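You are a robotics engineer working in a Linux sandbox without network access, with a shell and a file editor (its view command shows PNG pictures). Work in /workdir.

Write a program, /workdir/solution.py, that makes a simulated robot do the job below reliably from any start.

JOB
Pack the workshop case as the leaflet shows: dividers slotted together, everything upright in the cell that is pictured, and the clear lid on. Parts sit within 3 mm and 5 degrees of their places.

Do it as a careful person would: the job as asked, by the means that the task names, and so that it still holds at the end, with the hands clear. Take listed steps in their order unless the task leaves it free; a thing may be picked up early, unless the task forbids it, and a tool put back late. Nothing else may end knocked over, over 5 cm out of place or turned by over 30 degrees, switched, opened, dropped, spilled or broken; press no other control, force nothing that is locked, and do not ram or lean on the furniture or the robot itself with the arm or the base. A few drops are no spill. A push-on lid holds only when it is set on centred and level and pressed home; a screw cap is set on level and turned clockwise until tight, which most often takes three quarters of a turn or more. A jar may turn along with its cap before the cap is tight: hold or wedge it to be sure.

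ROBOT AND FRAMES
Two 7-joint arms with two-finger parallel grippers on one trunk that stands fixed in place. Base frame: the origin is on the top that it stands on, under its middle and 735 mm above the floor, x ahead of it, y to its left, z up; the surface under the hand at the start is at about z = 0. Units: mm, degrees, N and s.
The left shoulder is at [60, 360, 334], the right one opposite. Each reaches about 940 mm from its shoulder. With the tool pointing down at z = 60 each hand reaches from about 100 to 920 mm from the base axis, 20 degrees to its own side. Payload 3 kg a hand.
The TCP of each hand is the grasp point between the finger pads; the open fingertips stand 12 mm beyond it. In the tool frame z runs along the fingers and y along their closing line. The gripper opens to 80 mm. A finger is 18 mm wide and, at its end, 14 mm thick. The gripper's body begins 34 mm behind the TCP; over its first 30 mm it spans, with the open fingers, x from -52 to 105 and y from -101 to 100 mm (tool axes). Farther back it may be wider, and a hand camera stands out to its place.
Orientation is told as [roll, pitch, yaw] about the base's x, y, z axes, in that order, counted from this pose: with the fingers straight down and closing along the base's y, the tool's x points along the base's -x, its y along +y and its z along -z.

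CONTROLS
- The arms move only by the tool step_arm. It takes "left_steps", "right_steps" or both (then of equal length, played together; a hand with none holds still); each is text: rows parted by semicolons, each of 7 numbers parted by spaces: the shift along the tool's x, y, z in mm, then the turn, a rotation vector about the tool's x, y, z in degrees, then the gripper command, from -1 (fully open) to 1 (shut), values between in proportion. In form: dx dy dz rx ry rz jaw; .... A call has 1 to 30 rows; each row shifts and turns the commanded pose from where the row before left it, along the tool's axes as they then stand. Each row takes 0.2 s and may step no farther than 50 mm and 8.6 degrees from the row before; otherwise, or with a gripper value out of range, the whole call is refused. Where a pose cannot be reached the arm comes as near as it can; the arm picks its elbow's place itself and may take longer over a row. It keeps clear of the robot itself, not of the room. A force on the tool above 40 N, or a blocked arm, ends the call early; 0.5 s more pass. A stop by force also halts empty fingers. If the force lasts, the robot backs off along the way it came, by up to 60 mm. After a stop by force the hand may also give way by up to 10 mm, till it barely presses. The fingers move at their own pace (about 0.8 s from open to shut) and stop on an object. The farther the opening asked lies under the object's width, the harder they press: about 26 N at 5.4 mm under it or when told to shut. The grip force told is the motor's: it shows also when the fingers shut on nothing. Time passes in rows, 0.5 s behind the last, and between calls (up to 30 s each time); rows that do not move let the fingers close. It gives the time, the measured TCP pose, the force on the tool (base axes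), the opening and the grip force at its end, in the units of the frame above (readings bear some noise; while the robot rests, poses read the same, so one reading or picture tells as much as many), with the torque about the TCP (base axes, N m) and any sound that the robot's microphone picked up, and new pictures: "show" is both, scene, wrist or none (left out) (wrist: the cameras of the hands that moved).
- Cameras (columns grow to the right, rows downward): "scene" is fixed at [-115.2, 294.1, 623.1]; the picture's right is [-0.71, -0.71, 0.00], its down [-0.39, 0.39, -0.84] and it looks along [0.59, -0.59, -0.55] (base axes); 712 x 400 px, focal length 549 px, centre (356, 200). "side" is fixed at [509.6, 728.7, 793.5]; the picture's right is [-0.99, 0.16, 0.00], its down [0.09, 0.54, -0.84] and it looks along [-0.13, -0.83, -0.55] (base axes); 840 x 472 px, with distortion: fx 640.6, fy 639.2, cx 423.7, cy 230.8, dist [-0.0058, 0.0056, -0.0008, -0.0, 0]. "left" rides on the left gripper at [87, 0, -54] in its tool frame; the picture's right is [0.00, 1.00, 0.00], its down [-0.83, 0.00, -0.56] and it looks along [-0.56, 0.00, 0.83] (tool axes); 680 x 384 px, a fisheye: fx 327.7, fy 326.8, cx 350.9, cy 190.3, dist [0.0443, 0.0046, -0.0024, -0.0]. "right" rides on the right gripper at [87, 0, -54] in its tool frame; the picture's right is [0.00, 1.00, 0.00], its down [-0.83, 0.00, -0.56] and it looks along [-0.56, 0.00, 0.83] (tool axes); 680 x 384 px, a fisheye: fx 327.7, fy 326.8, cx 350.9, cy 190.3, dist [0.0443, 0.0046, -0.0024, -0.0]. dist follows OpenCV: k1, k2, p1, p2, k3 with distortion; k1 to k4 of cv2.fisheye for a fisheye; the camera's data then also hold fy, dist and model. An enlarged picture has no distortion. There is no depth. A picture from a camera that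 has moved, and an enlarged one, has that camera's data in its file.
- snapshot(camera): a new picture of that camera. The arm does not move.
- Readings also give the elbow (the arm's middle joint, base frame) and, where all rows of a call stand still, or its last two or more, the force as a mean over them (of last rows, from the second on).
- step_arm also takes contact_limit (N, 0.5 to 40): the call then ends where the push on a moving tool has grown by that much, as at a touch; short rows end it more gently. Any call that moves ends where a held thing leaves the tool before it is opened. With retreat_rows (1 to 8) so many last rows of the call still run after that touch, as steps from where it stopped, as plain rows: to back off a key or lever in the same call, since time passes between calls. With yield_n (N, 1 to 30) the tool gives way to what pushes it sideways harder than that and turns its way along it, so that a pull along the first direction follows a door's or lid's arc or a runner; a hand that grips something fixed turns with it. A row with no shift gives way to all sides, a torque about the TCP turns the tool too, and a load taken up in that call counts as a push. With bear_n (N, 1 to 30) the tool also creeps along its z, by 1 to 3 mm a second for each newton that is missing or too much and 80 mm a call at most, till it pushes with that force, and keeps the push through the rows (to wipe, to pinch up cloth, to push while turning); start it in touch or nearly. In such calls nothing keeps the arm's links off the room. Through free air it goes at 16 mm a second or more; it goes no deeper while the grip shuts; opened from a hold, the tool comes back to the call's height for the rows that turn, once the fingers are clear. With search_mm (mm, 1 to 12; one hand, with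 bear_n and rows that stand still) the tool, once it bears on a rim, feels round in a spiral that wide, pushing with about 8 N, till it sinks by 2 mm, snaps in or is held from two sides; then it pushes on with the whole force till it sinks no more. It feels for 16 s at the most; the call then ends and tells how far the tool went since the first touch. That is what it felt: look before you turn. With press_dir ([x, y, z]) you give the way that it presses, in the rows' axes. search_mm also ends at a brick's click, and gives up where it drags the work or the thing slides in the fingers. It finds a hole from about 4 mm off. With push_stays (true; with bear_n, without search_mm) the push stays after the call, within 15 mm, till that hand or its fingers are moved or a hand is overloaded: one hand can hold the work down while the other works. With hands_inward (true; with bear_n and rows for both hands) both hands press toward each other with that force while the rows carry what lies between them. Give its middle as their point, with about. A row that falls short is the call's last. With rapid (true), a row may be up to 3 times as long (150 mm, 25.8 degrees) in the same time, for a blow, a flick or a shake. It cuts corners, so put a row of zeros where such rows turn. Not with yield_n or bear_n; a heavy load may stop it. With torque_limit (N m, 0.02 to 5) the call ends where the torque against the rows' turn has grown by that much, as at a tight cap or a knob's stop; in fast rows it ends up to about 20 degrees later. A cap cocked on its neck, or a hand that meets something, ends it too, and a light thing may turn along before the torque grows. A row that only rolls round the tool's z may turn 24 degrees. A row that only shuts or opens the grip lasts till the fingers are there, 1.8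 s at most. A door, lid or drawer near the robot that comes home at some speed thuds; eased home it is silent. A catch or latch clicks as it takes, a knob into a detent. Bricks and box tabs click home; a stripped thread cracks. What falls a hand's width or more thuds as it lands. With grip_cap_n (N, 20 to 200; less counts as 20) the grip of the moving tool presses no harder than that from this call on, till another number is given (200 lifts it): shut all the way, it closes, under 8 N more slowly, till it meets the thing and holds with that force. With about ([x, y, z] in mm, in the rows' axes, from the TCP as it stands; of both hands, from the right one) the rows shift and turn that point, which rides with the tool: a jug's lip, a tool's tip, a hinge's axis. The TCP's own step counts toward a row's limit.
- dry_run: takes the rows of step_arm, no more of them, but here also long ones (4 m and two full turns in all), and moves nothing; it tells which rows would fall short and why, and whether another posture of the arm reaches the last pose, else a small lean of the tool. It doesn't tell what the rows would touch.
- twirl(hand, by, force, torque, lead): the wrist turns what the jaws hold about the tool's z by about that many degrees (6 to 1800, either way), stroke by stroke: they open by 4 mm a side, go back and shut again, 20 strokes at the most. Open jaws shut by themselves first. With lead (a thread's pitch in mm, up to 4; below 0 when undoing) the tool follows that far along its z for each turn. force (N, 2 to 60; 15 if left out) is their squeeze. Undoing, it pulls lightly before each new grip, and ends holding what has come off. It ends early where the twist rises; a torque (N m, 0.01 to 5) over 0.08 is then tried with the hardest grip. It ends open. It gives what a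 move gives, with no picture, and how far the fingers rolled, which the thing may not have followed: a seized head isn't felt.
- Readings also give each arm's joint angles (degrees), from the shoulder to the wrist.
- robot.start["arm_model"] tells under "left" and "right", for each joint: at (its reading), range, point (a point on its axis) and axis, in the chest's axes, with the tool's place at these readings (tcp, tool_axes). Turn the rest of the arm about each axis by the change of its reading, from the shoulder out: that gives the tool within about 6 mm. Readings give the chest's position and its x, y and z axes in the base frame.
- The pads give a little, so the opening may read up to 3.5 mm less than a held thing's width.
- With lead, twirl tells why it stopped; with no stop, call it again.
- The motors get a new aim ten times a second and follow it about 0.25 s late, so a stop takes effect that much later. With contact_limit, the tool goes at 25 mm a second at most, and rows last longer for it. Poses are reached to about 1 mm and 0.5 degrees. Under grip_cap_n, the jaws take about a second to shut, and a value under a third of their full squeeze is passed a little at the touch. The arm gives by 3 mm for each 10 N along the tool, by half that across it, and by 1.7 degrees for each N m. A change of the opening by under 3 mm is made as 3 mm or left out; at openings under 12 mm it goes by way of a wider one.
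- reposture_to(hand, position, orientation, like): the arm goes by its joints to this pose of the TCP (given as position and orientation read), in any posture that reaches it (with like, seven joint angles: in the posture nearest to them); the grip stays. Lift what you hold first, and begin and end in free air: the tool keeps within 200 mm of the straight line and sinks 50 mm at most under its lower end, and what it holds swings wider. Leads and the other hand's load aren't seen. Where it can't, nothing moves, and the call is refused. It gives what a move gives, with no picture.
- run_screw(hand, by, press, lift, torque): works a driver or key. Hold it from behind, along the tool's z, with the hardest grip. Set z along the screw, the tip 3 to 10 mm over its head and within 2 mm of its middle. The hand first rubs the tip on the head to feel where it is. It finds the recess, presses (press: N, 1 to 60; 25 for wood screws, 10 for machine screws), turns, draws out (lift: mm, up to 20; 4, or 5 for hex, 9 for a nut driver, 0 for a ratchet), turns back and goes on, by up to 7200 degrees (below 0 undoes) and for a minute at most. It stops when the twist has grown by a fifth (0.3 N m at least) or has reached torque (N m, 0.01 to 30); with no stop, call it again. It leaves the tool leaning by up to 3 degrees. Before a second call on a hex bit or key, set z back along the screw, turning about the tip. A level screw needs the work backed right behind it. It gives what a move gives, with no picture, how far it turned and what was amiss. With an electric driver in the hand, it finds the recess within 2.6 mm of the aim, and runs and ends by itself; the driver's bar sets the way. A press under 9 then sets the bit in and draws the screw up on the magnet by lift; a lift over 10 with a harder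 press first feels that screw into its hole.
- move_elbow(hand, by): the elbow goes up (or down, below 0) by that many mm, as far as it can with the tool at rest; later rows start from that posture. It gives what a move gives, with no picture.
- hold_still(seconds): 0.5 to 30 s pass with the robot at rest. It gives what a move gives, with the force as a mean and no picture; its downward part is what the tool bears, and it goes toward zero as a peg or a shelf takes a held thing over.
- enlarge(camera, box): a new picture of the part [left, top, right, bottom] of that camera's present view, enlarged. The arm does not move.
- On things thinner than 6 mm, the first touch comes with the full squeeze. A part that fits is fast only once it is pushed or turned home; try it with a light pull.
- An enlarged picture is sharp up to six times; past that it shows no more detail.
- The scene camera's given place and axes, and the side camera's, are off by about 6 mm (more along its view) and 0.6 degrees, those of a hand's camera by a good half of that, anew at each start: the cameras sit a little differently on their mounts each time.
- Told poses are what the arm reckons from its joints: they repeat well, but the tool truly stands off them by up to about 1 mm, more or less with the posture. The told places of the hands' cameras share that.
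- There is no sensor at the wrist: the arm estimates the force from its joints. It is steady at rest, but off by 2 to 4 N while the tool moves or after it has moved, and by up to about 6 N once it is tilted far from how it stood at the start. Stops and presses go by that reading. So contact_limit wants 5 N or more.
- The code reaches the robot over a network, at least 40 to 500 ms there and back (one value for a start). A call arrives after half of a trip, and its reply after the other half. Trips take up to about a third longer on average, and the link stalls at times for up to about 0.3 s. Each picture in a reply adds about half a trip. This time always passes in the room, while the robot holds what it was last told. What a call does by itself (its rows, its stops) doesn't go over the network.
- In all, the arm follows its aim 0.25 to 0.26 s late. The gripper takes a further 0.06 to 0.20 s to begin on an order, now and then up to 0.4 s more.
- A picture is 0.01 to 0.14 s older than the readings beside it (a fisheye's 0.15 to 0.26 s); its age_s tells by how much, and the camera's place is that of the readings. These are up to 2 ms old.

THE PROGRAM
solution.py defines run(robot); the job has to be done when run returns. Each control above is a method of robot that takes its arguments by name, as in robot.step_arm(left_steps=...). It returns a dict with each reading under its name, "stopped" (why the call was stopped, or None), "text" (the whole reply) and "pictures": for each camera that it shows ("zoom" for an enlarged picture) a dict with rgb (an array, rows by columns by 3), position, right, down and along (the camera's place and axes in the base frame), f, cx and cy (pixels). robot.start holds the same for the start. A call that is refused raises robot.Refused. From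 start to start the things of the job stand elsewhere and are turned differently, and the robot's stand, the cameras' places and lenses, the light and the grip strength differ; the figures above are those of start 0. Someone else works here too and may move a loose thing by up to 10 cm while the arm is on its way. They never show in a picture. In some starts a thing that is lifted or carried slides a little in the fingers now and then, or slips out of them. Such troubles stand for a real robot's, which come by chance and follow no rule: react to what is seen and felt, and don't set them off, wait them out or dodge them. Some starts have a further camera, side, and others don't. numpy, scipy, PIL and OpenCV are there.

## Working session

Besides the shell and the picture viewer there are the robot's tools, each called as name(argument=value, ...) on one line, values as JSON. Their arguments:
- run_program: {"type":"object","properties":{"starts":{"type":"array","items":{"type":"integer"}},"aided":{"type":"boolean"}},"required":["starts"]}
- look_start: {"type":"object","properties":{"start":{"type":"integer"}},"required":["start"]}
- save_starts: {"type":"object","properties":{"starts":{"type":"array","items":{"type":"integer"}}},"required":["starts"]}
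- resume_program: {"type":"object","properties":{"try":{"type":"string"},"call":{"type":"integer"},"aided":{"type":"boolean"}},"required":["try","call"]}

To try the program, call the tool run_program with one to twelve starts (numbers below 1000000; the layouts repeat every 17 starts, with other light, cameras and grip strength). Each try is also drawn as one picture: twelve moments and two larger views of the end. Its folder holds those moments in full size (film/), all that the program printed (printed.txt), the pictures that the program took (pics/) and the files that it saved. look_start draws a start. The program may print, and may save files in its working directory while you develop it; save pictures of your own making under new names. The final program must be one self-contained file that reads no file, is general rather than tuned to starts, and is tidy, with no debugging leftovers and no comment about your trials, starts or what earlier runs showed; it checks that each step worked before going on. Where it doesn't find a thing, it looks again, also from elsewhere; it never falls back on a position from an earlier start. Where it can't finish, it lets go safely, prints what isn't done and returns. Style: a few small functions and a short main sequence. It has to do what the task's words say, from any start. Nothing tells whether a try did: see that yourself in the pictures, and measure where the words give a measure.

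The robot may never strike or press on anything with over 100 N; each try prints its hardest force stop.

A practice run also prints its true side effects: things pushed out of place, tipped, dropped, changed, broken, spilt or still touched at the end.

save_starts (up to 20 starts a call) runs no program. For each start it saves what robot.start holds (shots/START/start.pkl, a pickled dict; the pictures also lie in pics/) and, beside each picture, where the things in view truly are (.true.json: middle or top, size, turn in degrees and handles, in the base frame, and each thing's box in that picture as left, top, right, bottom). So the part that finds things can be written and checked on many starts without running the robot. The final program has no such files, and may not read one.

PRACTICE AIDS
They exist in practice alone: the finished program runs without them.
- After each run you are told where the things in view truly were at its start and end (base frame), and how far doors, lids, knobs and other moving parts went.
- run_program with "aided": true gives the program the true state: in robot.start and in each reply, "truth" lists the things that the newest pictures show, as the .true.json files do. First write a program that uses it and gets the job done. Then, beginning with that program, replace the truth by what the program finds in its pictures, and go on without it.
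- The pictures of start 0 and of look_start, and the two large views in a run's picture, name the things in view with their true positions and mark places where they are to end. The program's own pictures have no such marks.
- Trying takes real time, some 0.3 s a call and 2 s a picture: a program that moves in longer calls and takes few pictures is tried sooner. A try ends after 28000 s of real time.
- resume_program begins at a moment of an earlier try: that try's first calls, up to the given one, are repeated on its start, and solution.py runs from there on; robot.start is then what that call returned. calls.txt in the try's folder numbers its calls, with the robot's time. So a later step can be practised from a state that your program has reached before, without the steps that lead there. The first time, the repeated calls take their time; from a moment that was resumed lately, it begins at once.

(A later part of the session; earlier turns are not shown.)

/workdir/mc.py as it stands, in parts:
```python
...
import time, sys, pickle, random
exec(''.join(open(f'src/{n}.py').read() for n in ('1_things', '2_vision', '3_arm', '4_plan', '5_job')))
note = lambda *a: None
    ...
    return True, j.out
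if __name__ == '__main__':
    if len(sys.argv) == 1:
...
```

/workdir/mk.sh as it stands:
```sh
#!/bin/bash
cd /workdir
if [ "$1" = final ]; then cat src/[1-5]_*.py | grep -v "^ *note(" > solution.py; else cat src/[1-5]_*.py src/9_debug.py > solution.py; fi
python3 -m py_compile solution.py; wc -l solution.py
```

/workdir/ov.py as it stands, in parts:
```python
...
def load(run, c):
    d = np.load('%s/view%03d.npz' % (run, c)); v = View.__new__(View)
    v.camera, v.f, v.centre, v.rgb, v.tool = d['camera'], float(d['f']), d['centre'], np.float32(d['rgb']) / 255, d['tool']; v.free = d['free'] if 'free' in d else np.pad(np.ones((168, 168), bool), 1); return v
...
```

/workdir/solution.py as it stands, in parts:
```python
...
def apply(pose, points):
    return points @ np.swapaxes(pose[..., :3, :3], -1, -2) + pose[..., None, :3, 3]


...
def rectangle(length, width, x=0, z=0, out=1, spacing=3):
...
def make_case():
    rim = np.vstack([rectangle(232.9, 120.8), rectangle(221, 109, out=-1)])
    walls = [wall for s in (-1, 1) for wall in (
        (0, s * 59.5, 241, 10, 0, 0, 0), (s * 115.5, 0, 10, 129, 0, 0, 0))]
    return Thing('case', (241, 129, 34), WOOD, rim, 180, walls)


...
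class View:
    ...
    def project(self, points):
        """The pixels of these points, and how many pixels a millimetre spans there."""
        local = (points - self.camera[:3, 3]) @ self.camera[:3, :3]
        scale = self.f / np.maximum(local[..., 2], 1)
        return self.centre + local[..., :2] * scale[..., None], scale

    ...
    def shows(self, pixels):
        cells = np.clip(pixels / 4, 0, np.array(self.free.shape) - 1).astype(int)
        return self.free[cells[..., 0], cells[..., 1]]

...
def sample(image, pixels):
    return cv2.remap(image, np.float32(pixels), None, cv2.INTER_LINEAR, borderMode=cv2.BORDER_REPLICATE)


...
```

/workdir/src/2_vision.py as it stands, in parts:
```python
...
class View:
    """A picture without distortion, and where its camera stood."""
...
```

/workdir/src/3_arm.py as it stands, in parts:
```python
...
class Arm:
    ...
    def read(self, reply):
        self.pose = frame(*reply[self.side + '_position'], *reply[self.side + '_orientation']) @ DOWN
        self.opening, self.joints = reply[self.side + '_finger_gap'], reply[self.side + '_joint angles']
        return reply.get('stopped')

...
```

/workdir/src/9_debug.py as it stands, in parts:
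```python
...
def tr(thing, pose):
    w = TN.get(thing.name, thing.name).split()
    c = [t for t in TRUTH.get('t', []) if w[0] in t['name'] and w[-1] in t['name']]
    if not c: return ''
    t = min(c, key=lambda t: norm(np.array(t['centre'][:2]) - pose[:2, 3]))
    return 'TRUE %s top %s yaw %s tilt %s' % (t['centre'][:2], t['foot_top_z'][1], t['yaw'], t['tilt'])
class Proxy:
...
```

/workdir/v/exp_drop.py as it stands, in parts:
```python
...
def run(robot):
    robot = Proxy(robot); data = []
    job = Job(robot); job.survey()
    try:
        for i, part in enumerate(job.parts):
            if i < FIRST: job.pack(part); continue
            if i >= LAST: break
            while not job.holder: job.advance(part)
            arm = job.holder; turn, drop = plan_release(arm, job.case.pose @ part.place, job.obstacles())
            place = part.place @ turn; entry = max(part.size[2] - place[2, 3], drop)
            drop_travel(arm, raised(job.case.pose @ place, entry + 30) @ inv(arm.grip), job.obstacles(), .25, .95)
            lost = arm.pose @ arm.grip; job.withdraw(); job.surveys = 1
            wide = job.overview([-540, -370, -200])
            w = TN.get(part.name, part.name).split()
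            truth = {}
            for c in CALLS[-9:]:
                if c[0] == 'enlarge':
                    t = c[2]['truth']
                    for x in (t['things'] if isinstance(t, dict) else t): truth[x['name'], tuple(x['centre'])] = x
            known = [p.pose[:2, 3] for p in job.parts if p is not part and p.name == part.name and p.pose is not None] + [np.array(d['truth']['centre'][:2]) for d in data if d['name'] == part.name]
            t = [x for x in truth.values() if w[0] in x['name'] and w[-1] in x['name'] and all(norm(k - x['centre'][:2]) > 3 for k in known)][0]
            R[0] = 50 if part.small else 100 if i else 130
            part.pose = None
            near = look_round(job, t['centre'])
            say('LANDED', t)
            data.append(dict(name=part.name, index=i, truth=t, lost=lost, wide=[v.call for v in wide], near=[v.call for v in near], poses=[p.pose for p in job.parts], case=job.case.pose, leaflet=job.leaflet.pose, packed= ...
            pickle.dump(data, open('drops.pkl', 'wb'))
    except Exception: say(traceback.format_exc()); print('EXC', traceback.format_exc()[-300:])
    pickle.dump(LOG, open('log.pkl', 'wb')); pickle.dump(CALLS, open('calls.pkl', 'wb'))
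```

run_program(starts=[2,6,9,12,14], aided=true)

```text
start 2: the program ran to its end; ended at 351 s after 203 calls; force stops 0; side effects: none; picture: runs/029_start2/film.png
truly, at the start (base frame, mm): workshop case middle [287.0, -369.0, 25.0], turned -89.0 degrees; long divider middle [379.0, -203.0, 22.0], turned 1.0 degrees; short divider middle [433.0, -152.0, 22.0], turned 1.0 degrees; short divider middle [432.0, -102.0, 22.0], turned 1.0 degrees; short divider middle [298.0, -154.0, 22.0], turned 1.0 degrees; pink note cube middle [475.0, -546.0, 31.0], turned -89.0 degrees; yellow note cube middle [312.0, -631.0, 31.0], turned -89.0 degrees; green note cube middle [225.0, -550.0, 31.0], turned -89.0 degrees; blue note cube middle [477.0, -628.0, 31.0], turned -89.0 degrees; pin tub middle [394.0, -629.0, 31.0], turned -89.0 degrees; timer middle [310.0, -549.0, 28.0], turned -89.0 degrees; magnet tub middle [207.0, -103.0, 31.0], turned -89.0 degrees; red sticker roll middle [392.0, -547.0, 19.0], turned -89.0 degrees; green sticker roll middle [227.0, -632.0, 19.0], turned -89.0 degrees; clear lid middle [447.0, -366.0, 37.0], turned -89.0 degrees; blue ink cartridge middle [487.0, 15.0, 60.0], turned -90.0 degrees
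truly, at the end (base frame, mm): workshop case middle [285.0, -379.0, 25.0], turned -90.0 degrees; long divider middle [285.0, -379.0, 28.0], turned -90.0 degrees; short divider middle [285.0, -323.0, 28.0], turned 0.0 degrees; short divider middle [398.0, -179.0, 10.0], turned 1.0 degrees; short divider middle [280.0, -454.0, 44.0], turned 6.0 degrees; pink note cube middle [475.0, -546.0, 31.0], turned -89.0 degrees; yellow note cube middle [312.0, -631.0, 31.0], turned -89.0 degrees; green note cube middle [225.0, -550.0, 31.0], turned -89.0 degrees; blue note cube middle [477.0, -628.0, 31.0], turned -89.0 degrees; pin tub middle [394.0, -629.0, 31.0], turned -89.0 degrees; timer middle [310.0, -549.0, 28.0], turned -89.0 degrees; magnet tub middle [207.0, -103.0, 31.0], turned -89.0 degrees; red sticker roll middle [392.0, -547.0, 19.0], turned -89.0 degrees; green sticker roll middle [227.0, -632.0, 19.0], turned -89.0 degrees; clear lid middle [447.0, -366.0, 37.0], turned -89.0 degrees; green work board middle [347.0, -368.0, 9.0], turned -89.0 degrees
the case has been moved

start 6: the program ran to its end; ended at 280 s after 178 calls; force stops 0; side effects: none; picture: runs/029_start6/film.png
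truly, at the start (base frame, mm): workshop case middle [307.0, -370.0, 25.0], turned -90.0 degrees; long divider middle [402.0, -205.0, 22.0], turned 0.0 degrees; short divider middle [457.0, -155.0, 22.0], turned 0.0 degrees; short divider middle [457.0, -105.0, 22.0], turned 0.0 degrees; short divider middle [322.0, -155.0, 22.0], turned 0.0 degrees; pink note cube middle [492.0, -550.0, 31.0], turned -90.0 degrees; yellow note cube middle [327.0, -632.0, 31.0], turned -90.0 degrees; green note cube middle [242.0, -550.0, 31.0], turned -90.0 degrees; blue note cube middle [492.0, -632.0, 31.0], turned -90.0 degrees; pin tub middle [409.0, -632.0, 31.0], turned -90.0 degrees; timer middle [327.0, -550.0, 28.0], turned -90.0 degrees; magnet tub middle [232.0, -102.0, 31.0], turned -90.0 degrees; red sticker roll middle [409.0, -550.0, 19.0], turned -90.0 degrees; green sticker roll middle [242.0, -632.0, 19.0], turned -90.0 degrees; clear lid middle [467.0, -370.0, 37.0], turned -90.0 degrees; blue ink cartridge middle [487.0, 15.0, 60.0], turned -90.0 degrees
truly, at the end (base frame, mm): workshop case middle [306.0, -371.0, 25.0], turned -90.0 degrees; long divider middle [306.0, -370.0, 28.0], turned -90.0 degrees; short divider middle [366.0, -331.0, 47.0], turned 4.0 degrees; short divider middle [381.0, -242.0, 21.0], turned 1.0 degrees; short divider middle [329.0, -313.0, 44.0], turned -26.0 degrees; pink note cube middle [492.0, -550.0, 31.0], turned -90.0 degrees; yellow note cube middle [327.0, -632.0, 31.0], turned -90.0 degrees; green note cube middle [242.0, -550.0, 31.0], turned -90.0 degrees; blue note cube middle [492.0, -632.0, 31.0], turned -90.0 degrees; pin tub middle [409.0, -632.0, 31.0], turned -90.0 degrees; timer middle [327.0, -550.0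, 28.0], turned -90.0 degrees; magnet tub middle [232.0, -102.0, 31.0], turned -90.0 degrees; red sticker roll middle [409.0, -550.0, 19.0], turned -90.0 degrees; green sticker roll middle [242.0, -632.0, 19.0], turned -90.0 degrees; clear lid middle [467.0, -370.0, 37.0], turned -90.0 degrees; green work board middle [367.0, -370.0, 9.0], turned -90.0 degrees

start 9: the program ran to its end; ended at 281 s after 185 calls; force stops 0; side effects: none; picture: runs/029_start9/film.png
truly, at the start (base frame, mm): workshop case middle [307.0, -370.0, 25.0], turned -90.0 degrees; long divider middle [402.0, -205.0, 22.0], turned 0.0 degrees; short divider middle [457.0, -155.0, 22.0], turned 0.0 degrees; short divider middle [457.0, -105.0, 22.0], turned 0.0 degrees; short divider middle [322.0, -155.0, 22.0], turned 0.0 degrees; pink note cube middle [492.0, -550.0, 31.0], turned -90.0 degrees; yellow note cube middle [327.0, -632.0, 31.0], turned -90.0 degrees; green note cube middle [242.0, -550.0, 31.0], turned -90.0 degrees; blue note cube middle [492.0, -632.0, 31.0], turned -90.0 degrees; pin tub middle [409.0, -632.0, 31.0], turned -90.0 degrees; timer middle [327.0, -550.0, 28.0], turned -90.0 degrees; magnet tub middle [232.0, -102.0, 31.0], turned -90.0 degrees; red sticker roll middle [409.0, -550.0, 19.0], turned -90.0 degrees; green sticker roll middle [242.0, -632.0, 19.0], turned -90.0 degrees; clear lid middle [467.0, -370.0, 37.0], turned -90.0 degrees; blue ink cartridge middle [487.0, 15.0, 60.0], turned -90.0 degrees
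truly, at the end (base frame, mm): workshop case middle [307.0, -370.0, 25.0], turned -90.0 degrees; long divider middle [306.0, -358.0, 43.0], turned -87.0 degrees; short divider middle [403.0, -226.0, 10.0], turned -1.0 degrees; short divider middle [423.0, -184.0, 10.0], turned 2.0 degrees; short divider middle [323.0, -154.0, 22.0], turned 0.0 degrees; pink note cube middle [492.0, -550.0, 31.0], turned -90.0 degrees; yellow note cube middle [327.0, -632.0, 31.0], turned -90.0 degrees; green note cube middle [242.0, -550.0, 31.0], turned -90.0 degrees; blue note cube middle [492.0, -632.0, 31.0], turned -90.0 degrees; pin tub middle [409.0, -632.0, 31.0], turned -90.0 degrees; timer middle [327.0, -550.0, 28.0], turned -90.0 degrees; magnet tub middle [232.0, -102.0, 31.0], turned -90.0 degrees; red sticker roll middle [409.0, -550.0, 19.0], turned -90.0 degrees; green sticker roll middle [242.0, -632.0, 19.0], turned -90.0 degrees; clear lid middle [467.0, -370.0, 37.0], turned -90.0 degrees; workshop case leaflet middle [638.0, -370.0, 133.0], turned -90.0 degrees

start 12: the program ran to its end; ended at 343 s after 186 calls; force stops 0; side effects: none; picture: runs/029_start12/film.png
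truly, at the start (base frame, mm): workshop case middle [307.0, -370.0, 25.0], turned -90.0 degrees; long divider middle [402.0, -205.0, 22.0], turned 0.0 degrees; short divider middle [457.0, -155.0, 22.0], turned 0.0 degrees; short divider middle [457.0, -105.0, 22.0], turned 0.0 degrees; short divider middle [322.0, -155.0, 22.0], turned 0.0 degrees; pink note cube middle [492.0, -550.0, 31.0], turned -90.0 degrees; yellow note cube middle [327.0, -632.0, 31.0], turned -90.0 degrees; green note cube middle [242.0, -550.0, 31.0], turned -90.0 degrees; blue note cube middle [492.0, -632.0, 31.0], turned -90.0 degrees; pin tub middle [409.0, -632.0, 31.0], turned -90.0 degrees; timer middle [327.0, -550.0, 28.0], turned -90.0 degrees; magnet tub middle [232.0, -102.0, 31.0], turned -90.0 degrees; red sticker roll middle [409.0, -550.0, 19.0], turned -90.0 degrees; green sticker roll middle [242.0, -632.0, 19.0], turned -90.0 degrees; clear lid middle [467.0, -370.0, 37.0], turned -90.0 degrees; blue ink cartridge middle [487.0, 15.0, 60.0], turned -90.0 degrees
truly, at the end (base frame, mm): workshop case middle [307.0, -370.0, 25.0], turned -90.0 degrees; long divider middle [350.0, -301.0, 44.0], turned -43.0 degrees; short divider middle [391.0, -231.0, 10.0], turned -2.0 degrees; short divider middle [272.0, -434.0, 49.0], turned -1.0 degrees; short divider middle [321.0, -378.0, 32.0], turned 3.0 degrees; pink note cube middle [492.0, -550.0, 31.0], turned -90.0 degrees; yellow note cube middle [327.0, -632.0, 31.0], turned -90.0 degrees; green note cube middle [242.0, -550.0, 31.0], turned -90.0 degrees; blue note cube middle [492.0, -632.0, 31.0], turned -90.0 degrees; pin tub middle [409.0, -632.0, 31.0], turned -90.0 degrees; timer middle [327.0, -550.0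, 28.0], turned -90.0 degrees; magnet tub middle [232.0, -102.0, 31.0], turned -90.0 degrees; red sticker roll middle [409.0, -550.0, 19.0], turned -90.0 degrees; green sticker roll middle [242.0, -632.0, 19.0], turned -90.0 degrees; clear lid middle [467.0, -370.0, 37.0], turned -90.0 degrees; green work board middle [367.0, -370.0, 9.0], turned -90.0 degrees

start 14: the program ran to its end; ended at 281 s after 166 calls; force stops 0; side effects: none; picture: runs/029_start14/film.png
truly, at the start (base frame, mm): workshop case middle [307.0, -370.0, 25.0], turned -90.0 degrees; long divider middle [402.0, -205.0, 22.0], turned 0.0 degrees; short divider middle [457.0, -155.0, 22.0], turned 0.0 degrees; short divider middle [457.0, -105.0, 22.0], turned 0.0 degrees; short divider middle [322.0, -155.0, 22.0], turned 0.0 degrees; pink note cube middle [492.0, -550.0, 31.0], turned -90.0 degrees; yellow note cube middle [327.0, -632.0, 31.0], turned -90.0 degrees; green note cube middle [242.0, -550.0, 31.0], turned -90.0 degrees; blue note cube middle [492.0, -632.0, 31.0], turned -90.0 degrees; pin tub middle [409.0, -632.0, 31.0], turned -90.0 degrees; timer middle [327.0, -550.0, 28.0], turned -90.0 degrees; magnet tub middle [232.0, -102.0, 31.0], turned -90.0 degrees; red sticker roll middle [409.0, -550.0, 19.0], turned -90.0 degrees; green sticker roll middle [242.0, -632.0, 19.0], turned -90.0 degrees; clear lid middle [467.0, -370.0, 37.0], turned -90.0 degrees; blue ink cartridge middle [487.0, 15.0, 60.0], turned -90.0 degrees
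truly, at the end (base frame, mm): workshop case middle [307.0, -370.0, 25.0], turned -90.0 degrees; long divider middle [306.0, -370.0, 28.0], turned -90.0 degrees; short divider middle [428.0, -444.0, 43.0], turned -178.0 degrees; short divider middle [457.0, -105.0, 22.0], turned 0.0 degrees; short divider middle [309.0, -235.0, 10.0], turned 0.0 degrees; pink note cube middle [492.0, -550.0, 31.0], turned -90.0 degrees; yellow note cube middle [327.0, -632.0, 31.0], turned -90.0 degrees; green note cube middle [242.0, -550.0, 31.0], turned -90.0 degrees; blue note cube middle [492.0, -632.0, 31.0], turned -90.0 degrees; pin tub middle [409.0, -632.0, 31.0], turned -90.0 degrees; timer middle [327.0, -550.0, 28.0], turned -90.0 degrees; magnet tub middle [232.0, -102.0, 31.0], turned -90.0 degrees; red sticker roll middle [409.0, -550.0, 19.0], turned -90.0 degrees; green sticker roll middle [242.0, -632.0, 19.0], turned -90.0 degrees; clear lid middle [467.0, -370.0, 37.0], turned -90.0 degrees; workshop case leaflet middle [638.0, -370.0, 133.0], turned -90.0 degrees
```

```bash
cd /workdir && cat > drops.py <<'EOF'
"""drop dataset helpers"""
import sys, pickle, glob, time
exec(''.join(open(f'src/{n}.py').read() for n in ('1_things', '2_vision', '3_arm', '4_plan', '5_job')))
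note = lambda *a: None
np.set_printoptions(precision=1, suppress=True, linewidth=200)
def load(run, c):
    d = np.load('%s/view%03d.npz' % (run, c)); v = View.__new__(View)
    v.camera, v.f, v.centre, v.rgb, v.tool, v.free = d['camera'], float(d['f']), d['centre'], np.float32(d['rgb']) / 255, d['tool'], d['free']; return v
def samples(pat):
    for run in sorted(glob.glob('runs/' + pat)):
        try: D = pickle.load(open(run + '/drops.pkl', 'rb'))
        except Exception: continue
        for d in D: d['run'] = run; yield d
def bright(v): return np.uint8((v.rgb / max(v.rgb.mean() * 2.2, .3)).clip(0, 1) ** .8 * 255).copy()
def sheet(ims, n, out, size=260):
    ims = [cv2.resize(i, (size, size), interpolation=cv2.INTER_AREA) for i in ims]
    while len(ims) % n: ims.append(ims[0] * 0)
    cv2.imwrite(out, np.vstack([np.hstack(ims[i:i + n]) for i in range(0, len(ims), n)])[..., ::-1])
if __name__ == '__main__':
    ims = []
    for k, d in enumerate(samples(sys.argv[1])):
        t = d['truth']; print(k, d['run'][5:], d['name'], t['centre'], t['yaw'], t['tilt'], t['foot_top_z'], 'lost', d['lost'][:3, 3])
        im = bright(load(d['run'], d['near'][int(sys.argv[2])])); cv2.putText(im, str(k), (5, 50), 0, 2, (255, 255, 0), 4); ims.append(im)
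    sheet(ims, 6, 'v/a.png')
EOF
python3 drops.py '029*' 3
```

```text
0 029_start12 long divider [350.0, -301.0, 44.0] -43.0 90 [42.0, 45.0] lost [ 339.5 -324.2  142. ]
1 029_start12 short divider [391.0, -231.0, 10.0] -2.0 90 [8.0, 11.0] lost [ 337.3 -280.7  140.5]
2 029_start12 short divider [321.0, -378.0, 32.0] 3.0 89 [14.0, 49.0] lost [ 305.8 -368.3  100.2]
3 029_start12 short divider [272.0, -434.0, 49.0] -1.0 23 [13.0, 84.0] lost [ 305.2 -425.1  101.1]
4 029_start14 short divider [309.0, -235.0, 10.0] 0.0 90 [8.0, 11.0] lost [ 306.4 -313.1  125.6]
5 029_start14 short divider [445.0, -505.0, 284.0] -179.0 102 [225.0, 342.0] lost [ 307.4 -369.1  100.7]
6 029_start14 short divider [428.0, -444.0, 43.0] -178.0 90 [41.0, 44.0] lost [ 306.  -425.3  124.1]
7 029_start2 short divider [399.0, -179.0, 10.0] 1.0 90 [8.0, 11.0] lost [ 358.6 -240.3  142. ]
8 029_start2 short divider [280.0, -454.0, 44.0] 6.0 90 [42.0, 45.0] lost [ 283.4 -435.4   99.3]
9 029_start6 short divider [329.0, -313.0, 44.0] -26.0 90 [42.0, 45.0] lost [ 306.2 -314.1   99.2]
10 029_start6 short divider [381.0, -242.0, 21.0] 1.0 23 [8.0, 35.0] lost [ 328.2 -332.1  141.1]
11 029_start6 short divider [366.0, -331.0, 47.0] 4.0 90 [45.0, 48.0] lost [ 325.5 -392.3  141.3]
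12 029_start9 long divider [307.0, -358.0, 43.0] -87.0 8 [14.0, 72.0] lost [ 306.1 -368.4   99.8]
13 029_start9 short divider [403.0, -226.0, 10.0] -1.0 90 [8.0, 11.0] lost [ 336.8 -280.2  141.5]
14 029_start9 short divider [323.0, -154.0, 22.0] 0.0 8 [8.0, 36.0] lost [ 312.3 -282.3  141.7]
15 029_start9 short divider [423.0, -184.0, 10.0] 2.0 90 [8.0, 11.0] lost [ 389.6 -246.2  142.5]
```

View /workdir/v/a.png

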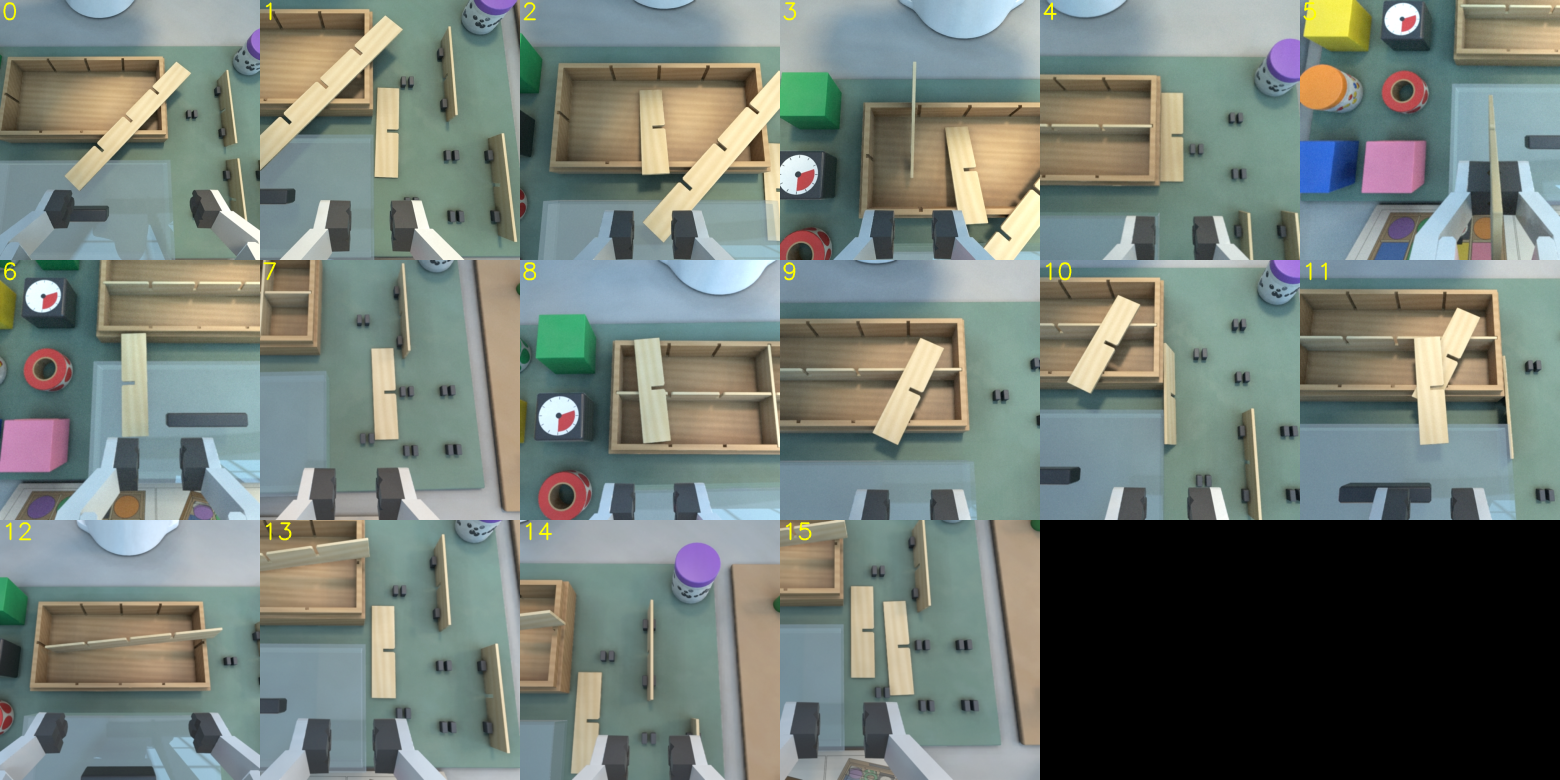

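```bash
cd /workdir && ./mk.sh; cat v/exp_drop.py >> solution.py; echo "FIRST, LAST = [(4, 13), (6, 13), (8, 14), (9, 14)][RND.integers(4)]" >> solution.py; sed -i 's/job.obstacles(), .25, .95)/job.obstacles(), .45, .9)/' solution.py; cat > m6.py <<'EOF'
from drops import *
S = list(samples('029*')); ims = []
for k in (2, 4, 8, 10, 12, 9):
    d = S[k]; v = load(d['run'], d['near'][3 if k != 10 else 2]); rgb = v.rgb + 1e-3
    case = make_case(); p = v.project(apply(d['case'], rectangle(227, 115)[:, :3]))[0]; p = p[v.shows(p)]
    ref = np.median(sample(v.rgb, p[None])[0], 0); print(k, ref * 255)
    rel = cv2.GaussianBlur(rgb, (0, 0), 1.5) / ref
    g = lambda a: np.uint8(np.dstack([a.clip(0, 1)] * 3) * 255)
    ims.append([bright(v), g((rel[..., 1] / rel[..., 0] - .9) * 4), g((rel[..., 2] / rel[..., 0] - .7) * 1.5), g(rel[..., 1] / 1.6)])
sheet([r[i] for i in range(4) for r in ims], 6, 'v/a.png', 250)
EOF
python3 m6.py
```

```text
1127 solution.py
2 [163.8 135.9  97.1]
4 [142.5 120.2  87. ]
8 [119.7 110.3  87.2]
10 [147.  127.   89.5]
12 [134.  116.8  90. ]
9 [174.  145.3 106.3]
```

run_program(starts=[3,10,13,16], aided=true)

```text
start 3: the program ran to its end; ended at 663 s after 462 calls; force stops 0; side effects: case lid is still touched; picture: runs/030_start3/film.png
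truly, at the start (base frame, mm): workshop case middle [298.0, -374.0, 25.0], turned -88.0 degrees; long divider middle [389.0, -207.0, 22.0], turned 2.0 degrees; short divider middle [442.0, -155.0, 22.0], turned 2.0 degrees; short divider middle [441.0, -105.0, 22.0], turned 2.0 degrees; short divider middle [307.0, -159.0, 22.0], turned 2.0 degrees; pink note cube middle [488.0, -549.0, 31.0], turned -88.0 degrees; yellow note cube middle [326.0, -636.0, 31.0], turned -88.0 degrees; green note cube middle [238.0, -556.0, 31.0], turned -88.0 degrees; blue note cube middle [490.0, -631.0, 31.0], turned -88.0 degrees; pin tub middle [407.0, -633.0, 31.0], turned -88.0 degrees; timer middle [323.0, -554.0, 28.0], turned -88.0 degrees; magnet tub middle [216.0, -109.0, 31.0], turned -88.0 degrees; red sticker roll middle [405.0, -551.0, 19.0], turned -88.0 degrees; green sticker roll middle [241.0, -638.0, 19.0], turned -88.0 degrees; clear lid middle [458.0, -370.0, 37.0], turned -88.0 degrees; blue ink cartridge middle [487.0, 15.0, 60.0], turned -90.0 degrees
truly, at the end (base frame, mm): workshop case middle [298.0, -375.0, 25.0], turned -88.0 degrees; long divider middle [299.0, -375.0, 28.0], turned -88.0 degrees; short divider middle [299.0, -375.0, 28.0], turned 2.0 degrees; short divider middle [297.0, -319.0, 28.0], turned 2.0 degrees; short divider middle [301.0, -431.0, 28.0], turned 2.0 degrees; pink note cube middle [325.0, -290.0, 37.0], turned -88.0 degrees; yellow note cube middle [326.0, -345.0, 37.0], turned -178.0 degrees; green note cube middle [329.0, -402.0, 37.0], turned -88.0 degrees; blue note cube middle [328.0, -457.0, 37.0], turned 92.0 degrees; pin tub middle [268.0, -291.0, 37.0], turned -132.0 degrees; timer middle [245.0, -389.0,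 67.0], turned -51.0 degrees; magnet tub middle [216.0, -109.0, 31.0], turned -88.0 degrees; green sticker roll middle [291.0, -567.0, 19.0], turned 119.0 degrees; clear lid middle [395.0, 261.0, 327.0], turned 89.0 degrees; red ink cartridge middle [487.0, 165.0, 60.0], turned -90.0 degrees; black ink cartridge middle [487.0, 115.0, 60.0], turned -90.0 degrees
EXC ^^^^
  File "solution.py", line 449, in go
    raise Trouble(f'the {self.side} arm did not get where it should: {stopped or "out of reach"}')
<run_path>.Trouble: the right arm did not get where it should: stopped in row 5 (right hand): the arm was blocked; the commanded pose is now the measured one

start 10: the program ran to its end; ended at 658 s after 481 calls; force stops 0; side effects: none; picture: runs/030_start10/film.png
truly, at the start (base frame, mm): workshop case middle [307.0, -370.0, 25.0], turned -90.0 degrees; long divider middle [402.0, -205.0, 22.0], turned 0.0 degrees; short divider middle [457.0, -155.0, 22.0], turned 0.0 degrees; short divider middle [457.0, -105.0, 22.0], turned 0.0 degrees; short divider middle [322.0, -155.0, 22.0], turned 0.0 degrees; pink note cube middle [492.0, -550.0, 31.0], turned -90.0 degrees; yellow note cube middle [327.0, -632.0, 31.0], turned -90.0 degrees; green note cube middle [242.0, -550.0, 31.0], turned -90.0 degrees; blue note cube middle [492.0, -632.0, 31.0], turned -90.0 degrees; pin tub middle [409.0, -632.0, 31.0], turned -90.0 degrees; timer middle [327.0, -550.0, 28.0], turned -90.0 degrees; magnet tub middle [232.0, -102.0, 31.0], turned -90.0 degrees; red sticker roll middle [409.0, -550.0, 19.0], turned -90.0 degrees; green sticker roll middle [242.0, -632.0, 19.0], turned -90.0 degrees; clear lid middle [467.0, -370.0, 37.0], turned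 -90.0 degrees; blue ink cartridge middle [487.0, 15.0, 60.0], turned -90.0 degrees
truly, at the end (base frame, mm): workshop case middle [302.0, -371.0, 25.0], turned -91.0 degrees; long divider middle [303.0, -371.0, 28.0], turned -91.0 degrees; short divider middle [303.0, -370.0, 28.0], turned -1.0 degrees; short divider middle [302.0, -426.0, 28.0], turned -1.0 degrees; short divider middle [304.0, -314.0, 28.0], turned -1.0 degrees; pink note cube middle [331.0, -287.0, 37.0], turned -91.0 degrees; yellow note cube middle [331.0, -344.0, 37.0], turned -91.0 degrees; green note cube middle [332.0, -399.0, 37.0], turned -91.0 degrees; blue note cube middle [329.0, -455.0, 37.0], turned -1.0 degrees; pin tub middle [275.0, -286.0, 37.0], turned -151.0 degrees; timer middle [267.0, -455.0, 51.0], turned -91.0 degrees; magnet tub middle [273.0, -390.0, 57.0], turned -17.0 degrees; red sticker roll middle [312.0, -444.0, 71.0], turned -82.0 degrees; green sticker roll middle [263.0, -573.0, 19.0], turned 93.0 degrees; clear lid middle [369.0, -372.0, 69.0], turned -91.0 degrees; green work board middle [367.0, -370.0, 9.0], turned -90.0 degrees

start 13: the program ran to its end; ended at 391 s after 263 calls; force stops 0; side effects: none; picture: runs/030_start13/film.png
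truly, at the start (base frame, mm): workshop case middle [307.0, -370.0, 25.0], turned -90.0 degrees; long divider middle [402.0, -205.0, 22.0], turned 0.0 degrees; short divider middle [457.0, -155.0, 22.0], turned 0.0 degrees; short divider middle [457.0, -105.0, 22.0], turned 0.0 degrees; short divider middle [322.0, -155.0, 22.0], turned 0.0 degrees; pink note cube middle [492.0, -550.0, 31.0], turned -90.0 degrees; yellow note cube middle [327.0, -632.0, 31.0], turned -90.0 degrees; green note cube middle [242.0, -550.0, 31.0], turned -90.0 degrees; blue note cube middle [492.0, -632.0, 31.0], turned -90.0 degrees; pin tub middle [409.0, -632.0, 31.0], turned -90.0 degrees; timer middle [327.0, -550.0, 28.0], turned -90.0 degrees; magnet tub middle [232.0, -102.0, 31.0], turned -90.0 degrees; red sticker roll middle [409.0, -550.0, 19.0], turned -90.0 degrees; green sticker roll middle [242.0, -632.0, 19.0], turned -90.0 degrees; clear lid middle [467.0, -370.0, 37.0], turned -90.0 degrees; blue ink cartridge middle [487.0, 15.0, 60.0], turned -90.0 degrees
truly, at the end (base frame, mm): workshop case middle [302.0, -371.0, 25.0], turned -91.0 degrees; long divider middle [302.0, -371.0, 28.0], turned -91.0 degrees; short divider middle [303.0, -315.0, 28.0], turned -1.0 degrees; short divider middle [302.0, -427.0, 28.0], turned -1.0 degrees; short divider middle [302.0, -371.0, 28.0], turned -1.0 degrees; pink note cube middle [384.0, -383.0, 55.0], turned -90.0 degrees; yellow note cube middle [324.0, -343.0, 61.0], turned -112.0 degrees; green note cube middle [262.0, -561.0, 33.0], turned 71.0 degrees; blue note cube middle [492.0, -632.0, 31.0], turned -90.0 degrees; pin tub middle [409.0, -632.0, 31.0], turned -90.0 degrees; timer middle [327.0, -550.0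, 28.0], turned -90.0 degrees; magnet tub middle [232.0, -102.0, 31.0], turned -90.0 degrees; red sticker roll middle [409.0, -550.0, 19.0], turned -90.0 degrees; green sticker roll middle [242.0, -632.0, 19.0], turned -90.0 degrees; clear lid middle [467.0, -370.0, 37.0], turned -90.0 degrees; green work board middle [367.0, -370.0, 9.0], turned -90.0 degrees
EXC on.py", line 552, in plan_grip
    picks = np.array([start @ frame(yaw=twist) @ grips for twist, _ in approaches])
                      ~~~~~~^~~~~~~~~~~~~~~~~~
ValueError: matmul: Input operand 0 does not have enough dimensions (has 0, gufunc core with signature (n?,k),(k,m?)->(n?,m?) requires 1)

start 16: the program ran to its end; ended at 310 s after 192 calls; force stops 0; side effects: none; picture: runs/030_start16/film.png
truly, at the start (base frame, mm): workshop case middle [307.0, -370.0, 25.0], turned -90.0 degrees; long divider middle [402.0, -205.0, 22.0], turned 0.0 degrees; short divider middle [457.0, -155.0, 22.0], turned 0.0 degrees; short divider middle [457.0, -105.0, 22.0], turned 0.0 degrees; short divider middle [322.0, -155.0, 22.0], turned 0.0 degrees; pink note cube middle [492.0, -550.0, 31.0], turned -90.0 degrees; yellow note cube middle [327.0, -632.0, 31.0], turned -90.0 degrees; green note cube middle [242.0, -550.0, 31.0], turned -90.0 degrees; blue note cube middle [492.0, -632.0, 31.0], turned -90.0 degrees; pin tub middle [409.0, -632.0, 31.0], turned -90.0 degrees; timer middle [327.0, -550.0, 28.0], turned -90.0 degrees; magnet tub middle [232.0, -102.0, 31.0], turned -90.0 degrees; red sticker roll middle [409.0, -550.0, 19.0], turned -90.0 degrees; green sticker roll middle [242.0, -632.0, 19.0], turned -90.0 degrees; clear lid middle [467.0, -370.0, 37.0], turned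 -90.0 degrees; blue ink cartridge middle [487.0, 15.0, 60.0], turned -90.0 degrees
truly, at the end (base frame, mm): workshop case middle [303.0, -371.0, 25.0], turned -89.0 degrees; long divider middle [303.0, -371.0, 28.0], turned -89.0 degrees; short divider middle [303.0, -315.0, 28.0], turned 1.0 degrees; short divider middle [303.0, -427.0, 28.0], turned 1.0 degrees; short divider middle [303.0, -371.0, 28.0], turned 1.0 degrees; pink note cube middle [329.0, -286.0, 49.0], turned -89.0 degrees; yellow note cube middle [351.0, -613.0, 31.0], turned -92.0 degrees; green note cube middle [242.0, -550.0, 31.0], turned -90.0 degrees; blue note cube middle [492.0, -632.0, 31.0], turned -90.0 degrees; pin tub middle [409.0, -632.0, 31.0], turned -90.0 degrees; timer middle [327.0, -550.0, 28.0], turned -90.0 degrees; magnet tub middle [232.0, -102.0, 31.0], turned -90.0 degrees; red sticker roll middle [409.0, -550.0, 19.0], turned -90.0 degrees; green sticker roll middle [242.0, -632.0, 19.0], turned -90.0 degrees; clear lid middle [467.0, -370.0, 37.0], turned -90.0 degrees; green work board middle [367.0, -370.0, 9.0], turned -90.0 degrees
EXC se, part.corners(12))), part, 12))
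    ~~~~~~~~~~~^^^^^^^^^^^^^^^^^^^^^^^^^^^^^^^^^^^^^^^^^^^^^^^^^^^^^^^^^^^^^^^^^^^^^^
  File "solution.py", line 632, in locate
    raise Trouble(f'the {thing.name} is not where it was looked for')
<run_path>.Trouble: the yellow cube is not where it was looked for
```

View /workdir/v/a.png

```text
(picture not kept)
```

```bash
cd /workdir; python3 drops.py '030*' 3; tail -5 v/mc1.txt | cut -c1-220; grep -h "stop call\|leant" runs/030_start3/log.txt | grep -v "changed by as much" | cut -c1-200
```

```text
0 030_start10 timer [268.0, -454.0, 51.0] -91.0 90 [15.0, 86.0] lost [ 275.3 -342.4  136.1]
1 030_start10 red roll [314.0, -442.0, 71.0] -90.0 0 [60.0, 82.0] lost [ 275.6 -397.5  118.7]
2 030_start10 magnet tub [273.0, -391.0, 56.0] -16.0 58 [19.0, 94.0] lost [ 273.2 -453.4  139.7]
3 030_start10 green roll [263.0, -573.0, 19.0] 93.0 180 [8.0, 30.0] lost [ 273.3 -397.6  134. ]
4 030_start10 lid [369.0, -372.0, 69.0] -91.0 36 [8.0, 130.0] lost [ 302.9 -371.2  143.4]
5 030_start13 pink cube [384.0, -378.0, 55.0] -90.0 40 [21.0, 89.0] lost [ 332.9 -286.3  138.2]
6 030_start13 yellow cube [324.0, -343.0, 61.0] -112.0 52 [19.0, 103.0] lost [ 330.3 -342.4  116.6]
7 030_start13 green cube [262.0, -561.0, 33.0] 71.0 90 [8.0, 58.0] lost [ 330.9 -398.5  140.1]
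8 030_start16 pink cube [329.0, -286.0, 49.0] -89.0 39 [16.0, 83.0] lost [ 329.7 -285.8  117.3]
9 030_start3 timer [272.0, -410.0, 58.0] -87.0 46 [18.0, 97.0] lost [ 268.6 -346.4  111.5]
10 030_start3 red roll [456.0, -505.0, 309.0] -75.0 8 [294.0, 325.0] lost [ 271.4 -403.5   93.9]
11 030_start3 magnet tub [216.0, -109.0, 31.0] -88.0 0 [8.0, 53.0] lost [ 271.7 -458.8  134.1]
12 030_start3 green roll [291.0, -567.0, 19.0] 119.0 180 [8.0, 30.0] lost [ 265.  -441.8  132.6]
124 L 0 False ['<case to [ 268. -300.  -93.]>'] ['<case to [ 268. -300.  -93.]>', 'DIVIDER DOWN', 'FAIL case moved\n'] 0s
156 L 2 True ['<case to [ 306. -398.  -89.]>→1 d0'] ['magnet  r ψ-14 θ16→-14 d0', 'green r r ψ46 θ44→46 d6', 'lid l ψ-269 θ16→-269 d0'] 33s
159 L 2 False ['<case to [ 242. -336.  -89.]>→ASIDE[ 206. -105.]'] ['magnet  r ψ1 θ40→1 d3', 'green r r ψ46 θ44→31 d6', 'FAIL brings the lid to its place\nno grip brings the lid to its place\nno grip brings the lid to it
184 L 0 False ['<case to [ 272. -387.  -92.]>'] ['<case to [ 272. -387.  -92.]>', 'DIVIDER DOWN', 'FAIL case moved\n'] 0s
bad 11
   !text call 458 the right forearm leant on something, up to 26 N
   !text call 459 the right forearm leant on something, up to 31 N
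   !text call 460 the right forearm leant on something, up to 30 N
   !stop call 462 stopped in row 5 (right hand): the arm was blocked; the commanded pose is now the measured one
   !text call 462 the right forearm leant on something, up to 30 N
```

View /workdir/v/a.png

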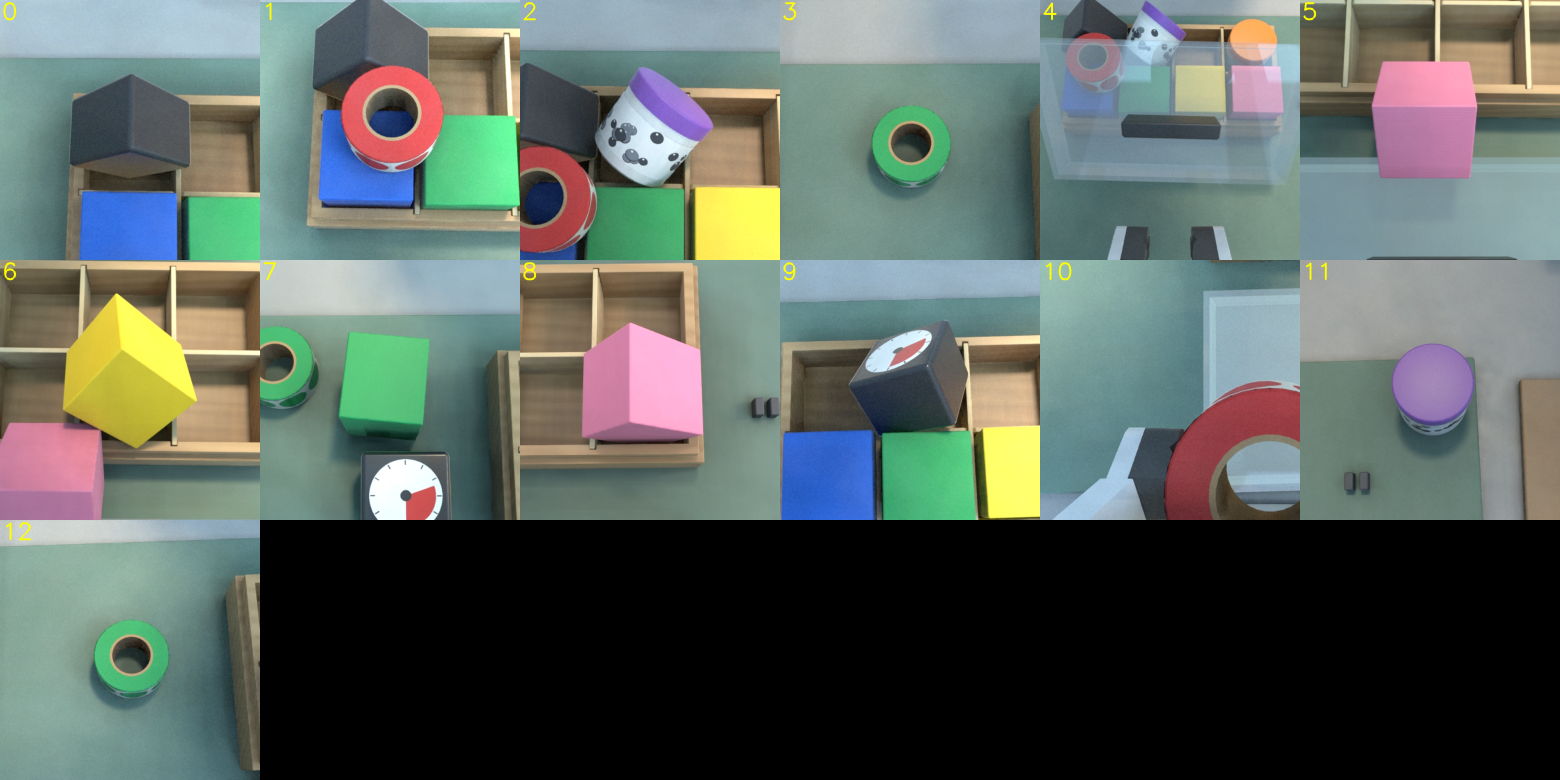

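```bash
cd /workdir && cat > m7.py <<'EOF'
from drops import *
S = list(samples('030*'))
for k in (0, 4, 9, 2):
    d = S[k]; v = load(d['run'], d['wide'][1])
    p = v.project(apply(d['case'], rectangle(227, 115)[:, :3]))[0]
    ref = np.median(sample(v.rgb, p[None])[0], 0)
    out = []
    for c in d['wide'] + d['near']:
        u = load(d['run'], c); p = u.project(apply(d['case'], rectangle(227, 115)[:, :3]))[0]; p = p[u.shows(p)]
        out.append((np.median(sample(u.rgb, p[None])[0], 0) * 255).round() if len(p) > 10 else None)
    print(k, *out)
def at(d, c, pts):
    v = load(d['run'], d['wide'][1]); p = v.project(apply(d['case'], rectangle(227, 115)[:, :3]))[0]; ref = np.median(sample(v.rgb, p[None])[0], 0)
    u = load(d['run'], d['near'][c])
    for n, (x, y) in pts.items(): print(n, (u.rgb[int(y * 680 / 260) - 3:int(y * 680 / 260) + 4, int(x * 680 / 260) - 3:int(x * 680 / 260) + 4].mean((0, 1)) / ref * 100).round(), end='; ')
    print()
at(S[0], 3, dict(timerL=(100, 120), timerR=(160, 120), board=(30, 120), boardshade=(65, 220), cellshade=(170, 183), floor=(230, 150), blue=(130, 230), table=(100, 20)))
at(S[9], 3, dict(timerside=(150, 130), timerfront=(115, 140), floor=(30, 130), floorshade=(70, 165), board=(100, 40)))
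at(S[4], 3, dict(handle=(130, 126), timer=(45, 22), lidboard=(130, 165), board=(30, 220)))
at(S[11], 3, dict(rack=(50, 222), board=(60, 140), shade=(135, 180)))
EOF
python3 m7.py
```

```text
0 [77. 67. 50.] [76. 68. 60.] [90. 78. 58.] [52. 49. 40.] [63. 53. 42.] [50. 48. 42.] [35. 36. 37.]
4 [68. 76. 78.] [72. 76. 82.] [74. 79. 75.] [67. 74. 76.] [84. 82. 72.] [75. 75. 79.] [72. 78. 81.]
9 [85. 78. 60.] [81. 75. 66.] [74. 67. 57.] [71. 65. 51.] [80. 78. 61.] [83. 77. 67.] [79. 73. 68.]
2 [75. 67. 50.] [68. 57. 51.] [81. 70. 57.] [65. 57. 48.] [85. 68. 63.] [64. 46. 73.] [73. 63. 79.]
timerL [26. 35. 46.]; timerR [42. 50. 60.]; board [ 68. 105. 112.]; boardshade [34. 56. 63.]; cellshade [18. 19. 17.]; floor [87. 81. 68.]; blue [ 29.  73. 196.]; table [104. 139. 174.]; 
timerside [22. 29. 38.]; timerfront [18. 25. 38.]; floor [42. 39. 33.]; floorshade [34. 35. 34.]; board [ 66.  93. 114.]; 
handle [37. 42. 45.]; timer [37. 41. 44.]; lidboard [ 97. 116. 121.]; board [57. 80. 73.]; 
rack [ 83.  93. 107.]; board [100. 134. 133.]; shade [44. 73. 86.]; 
```

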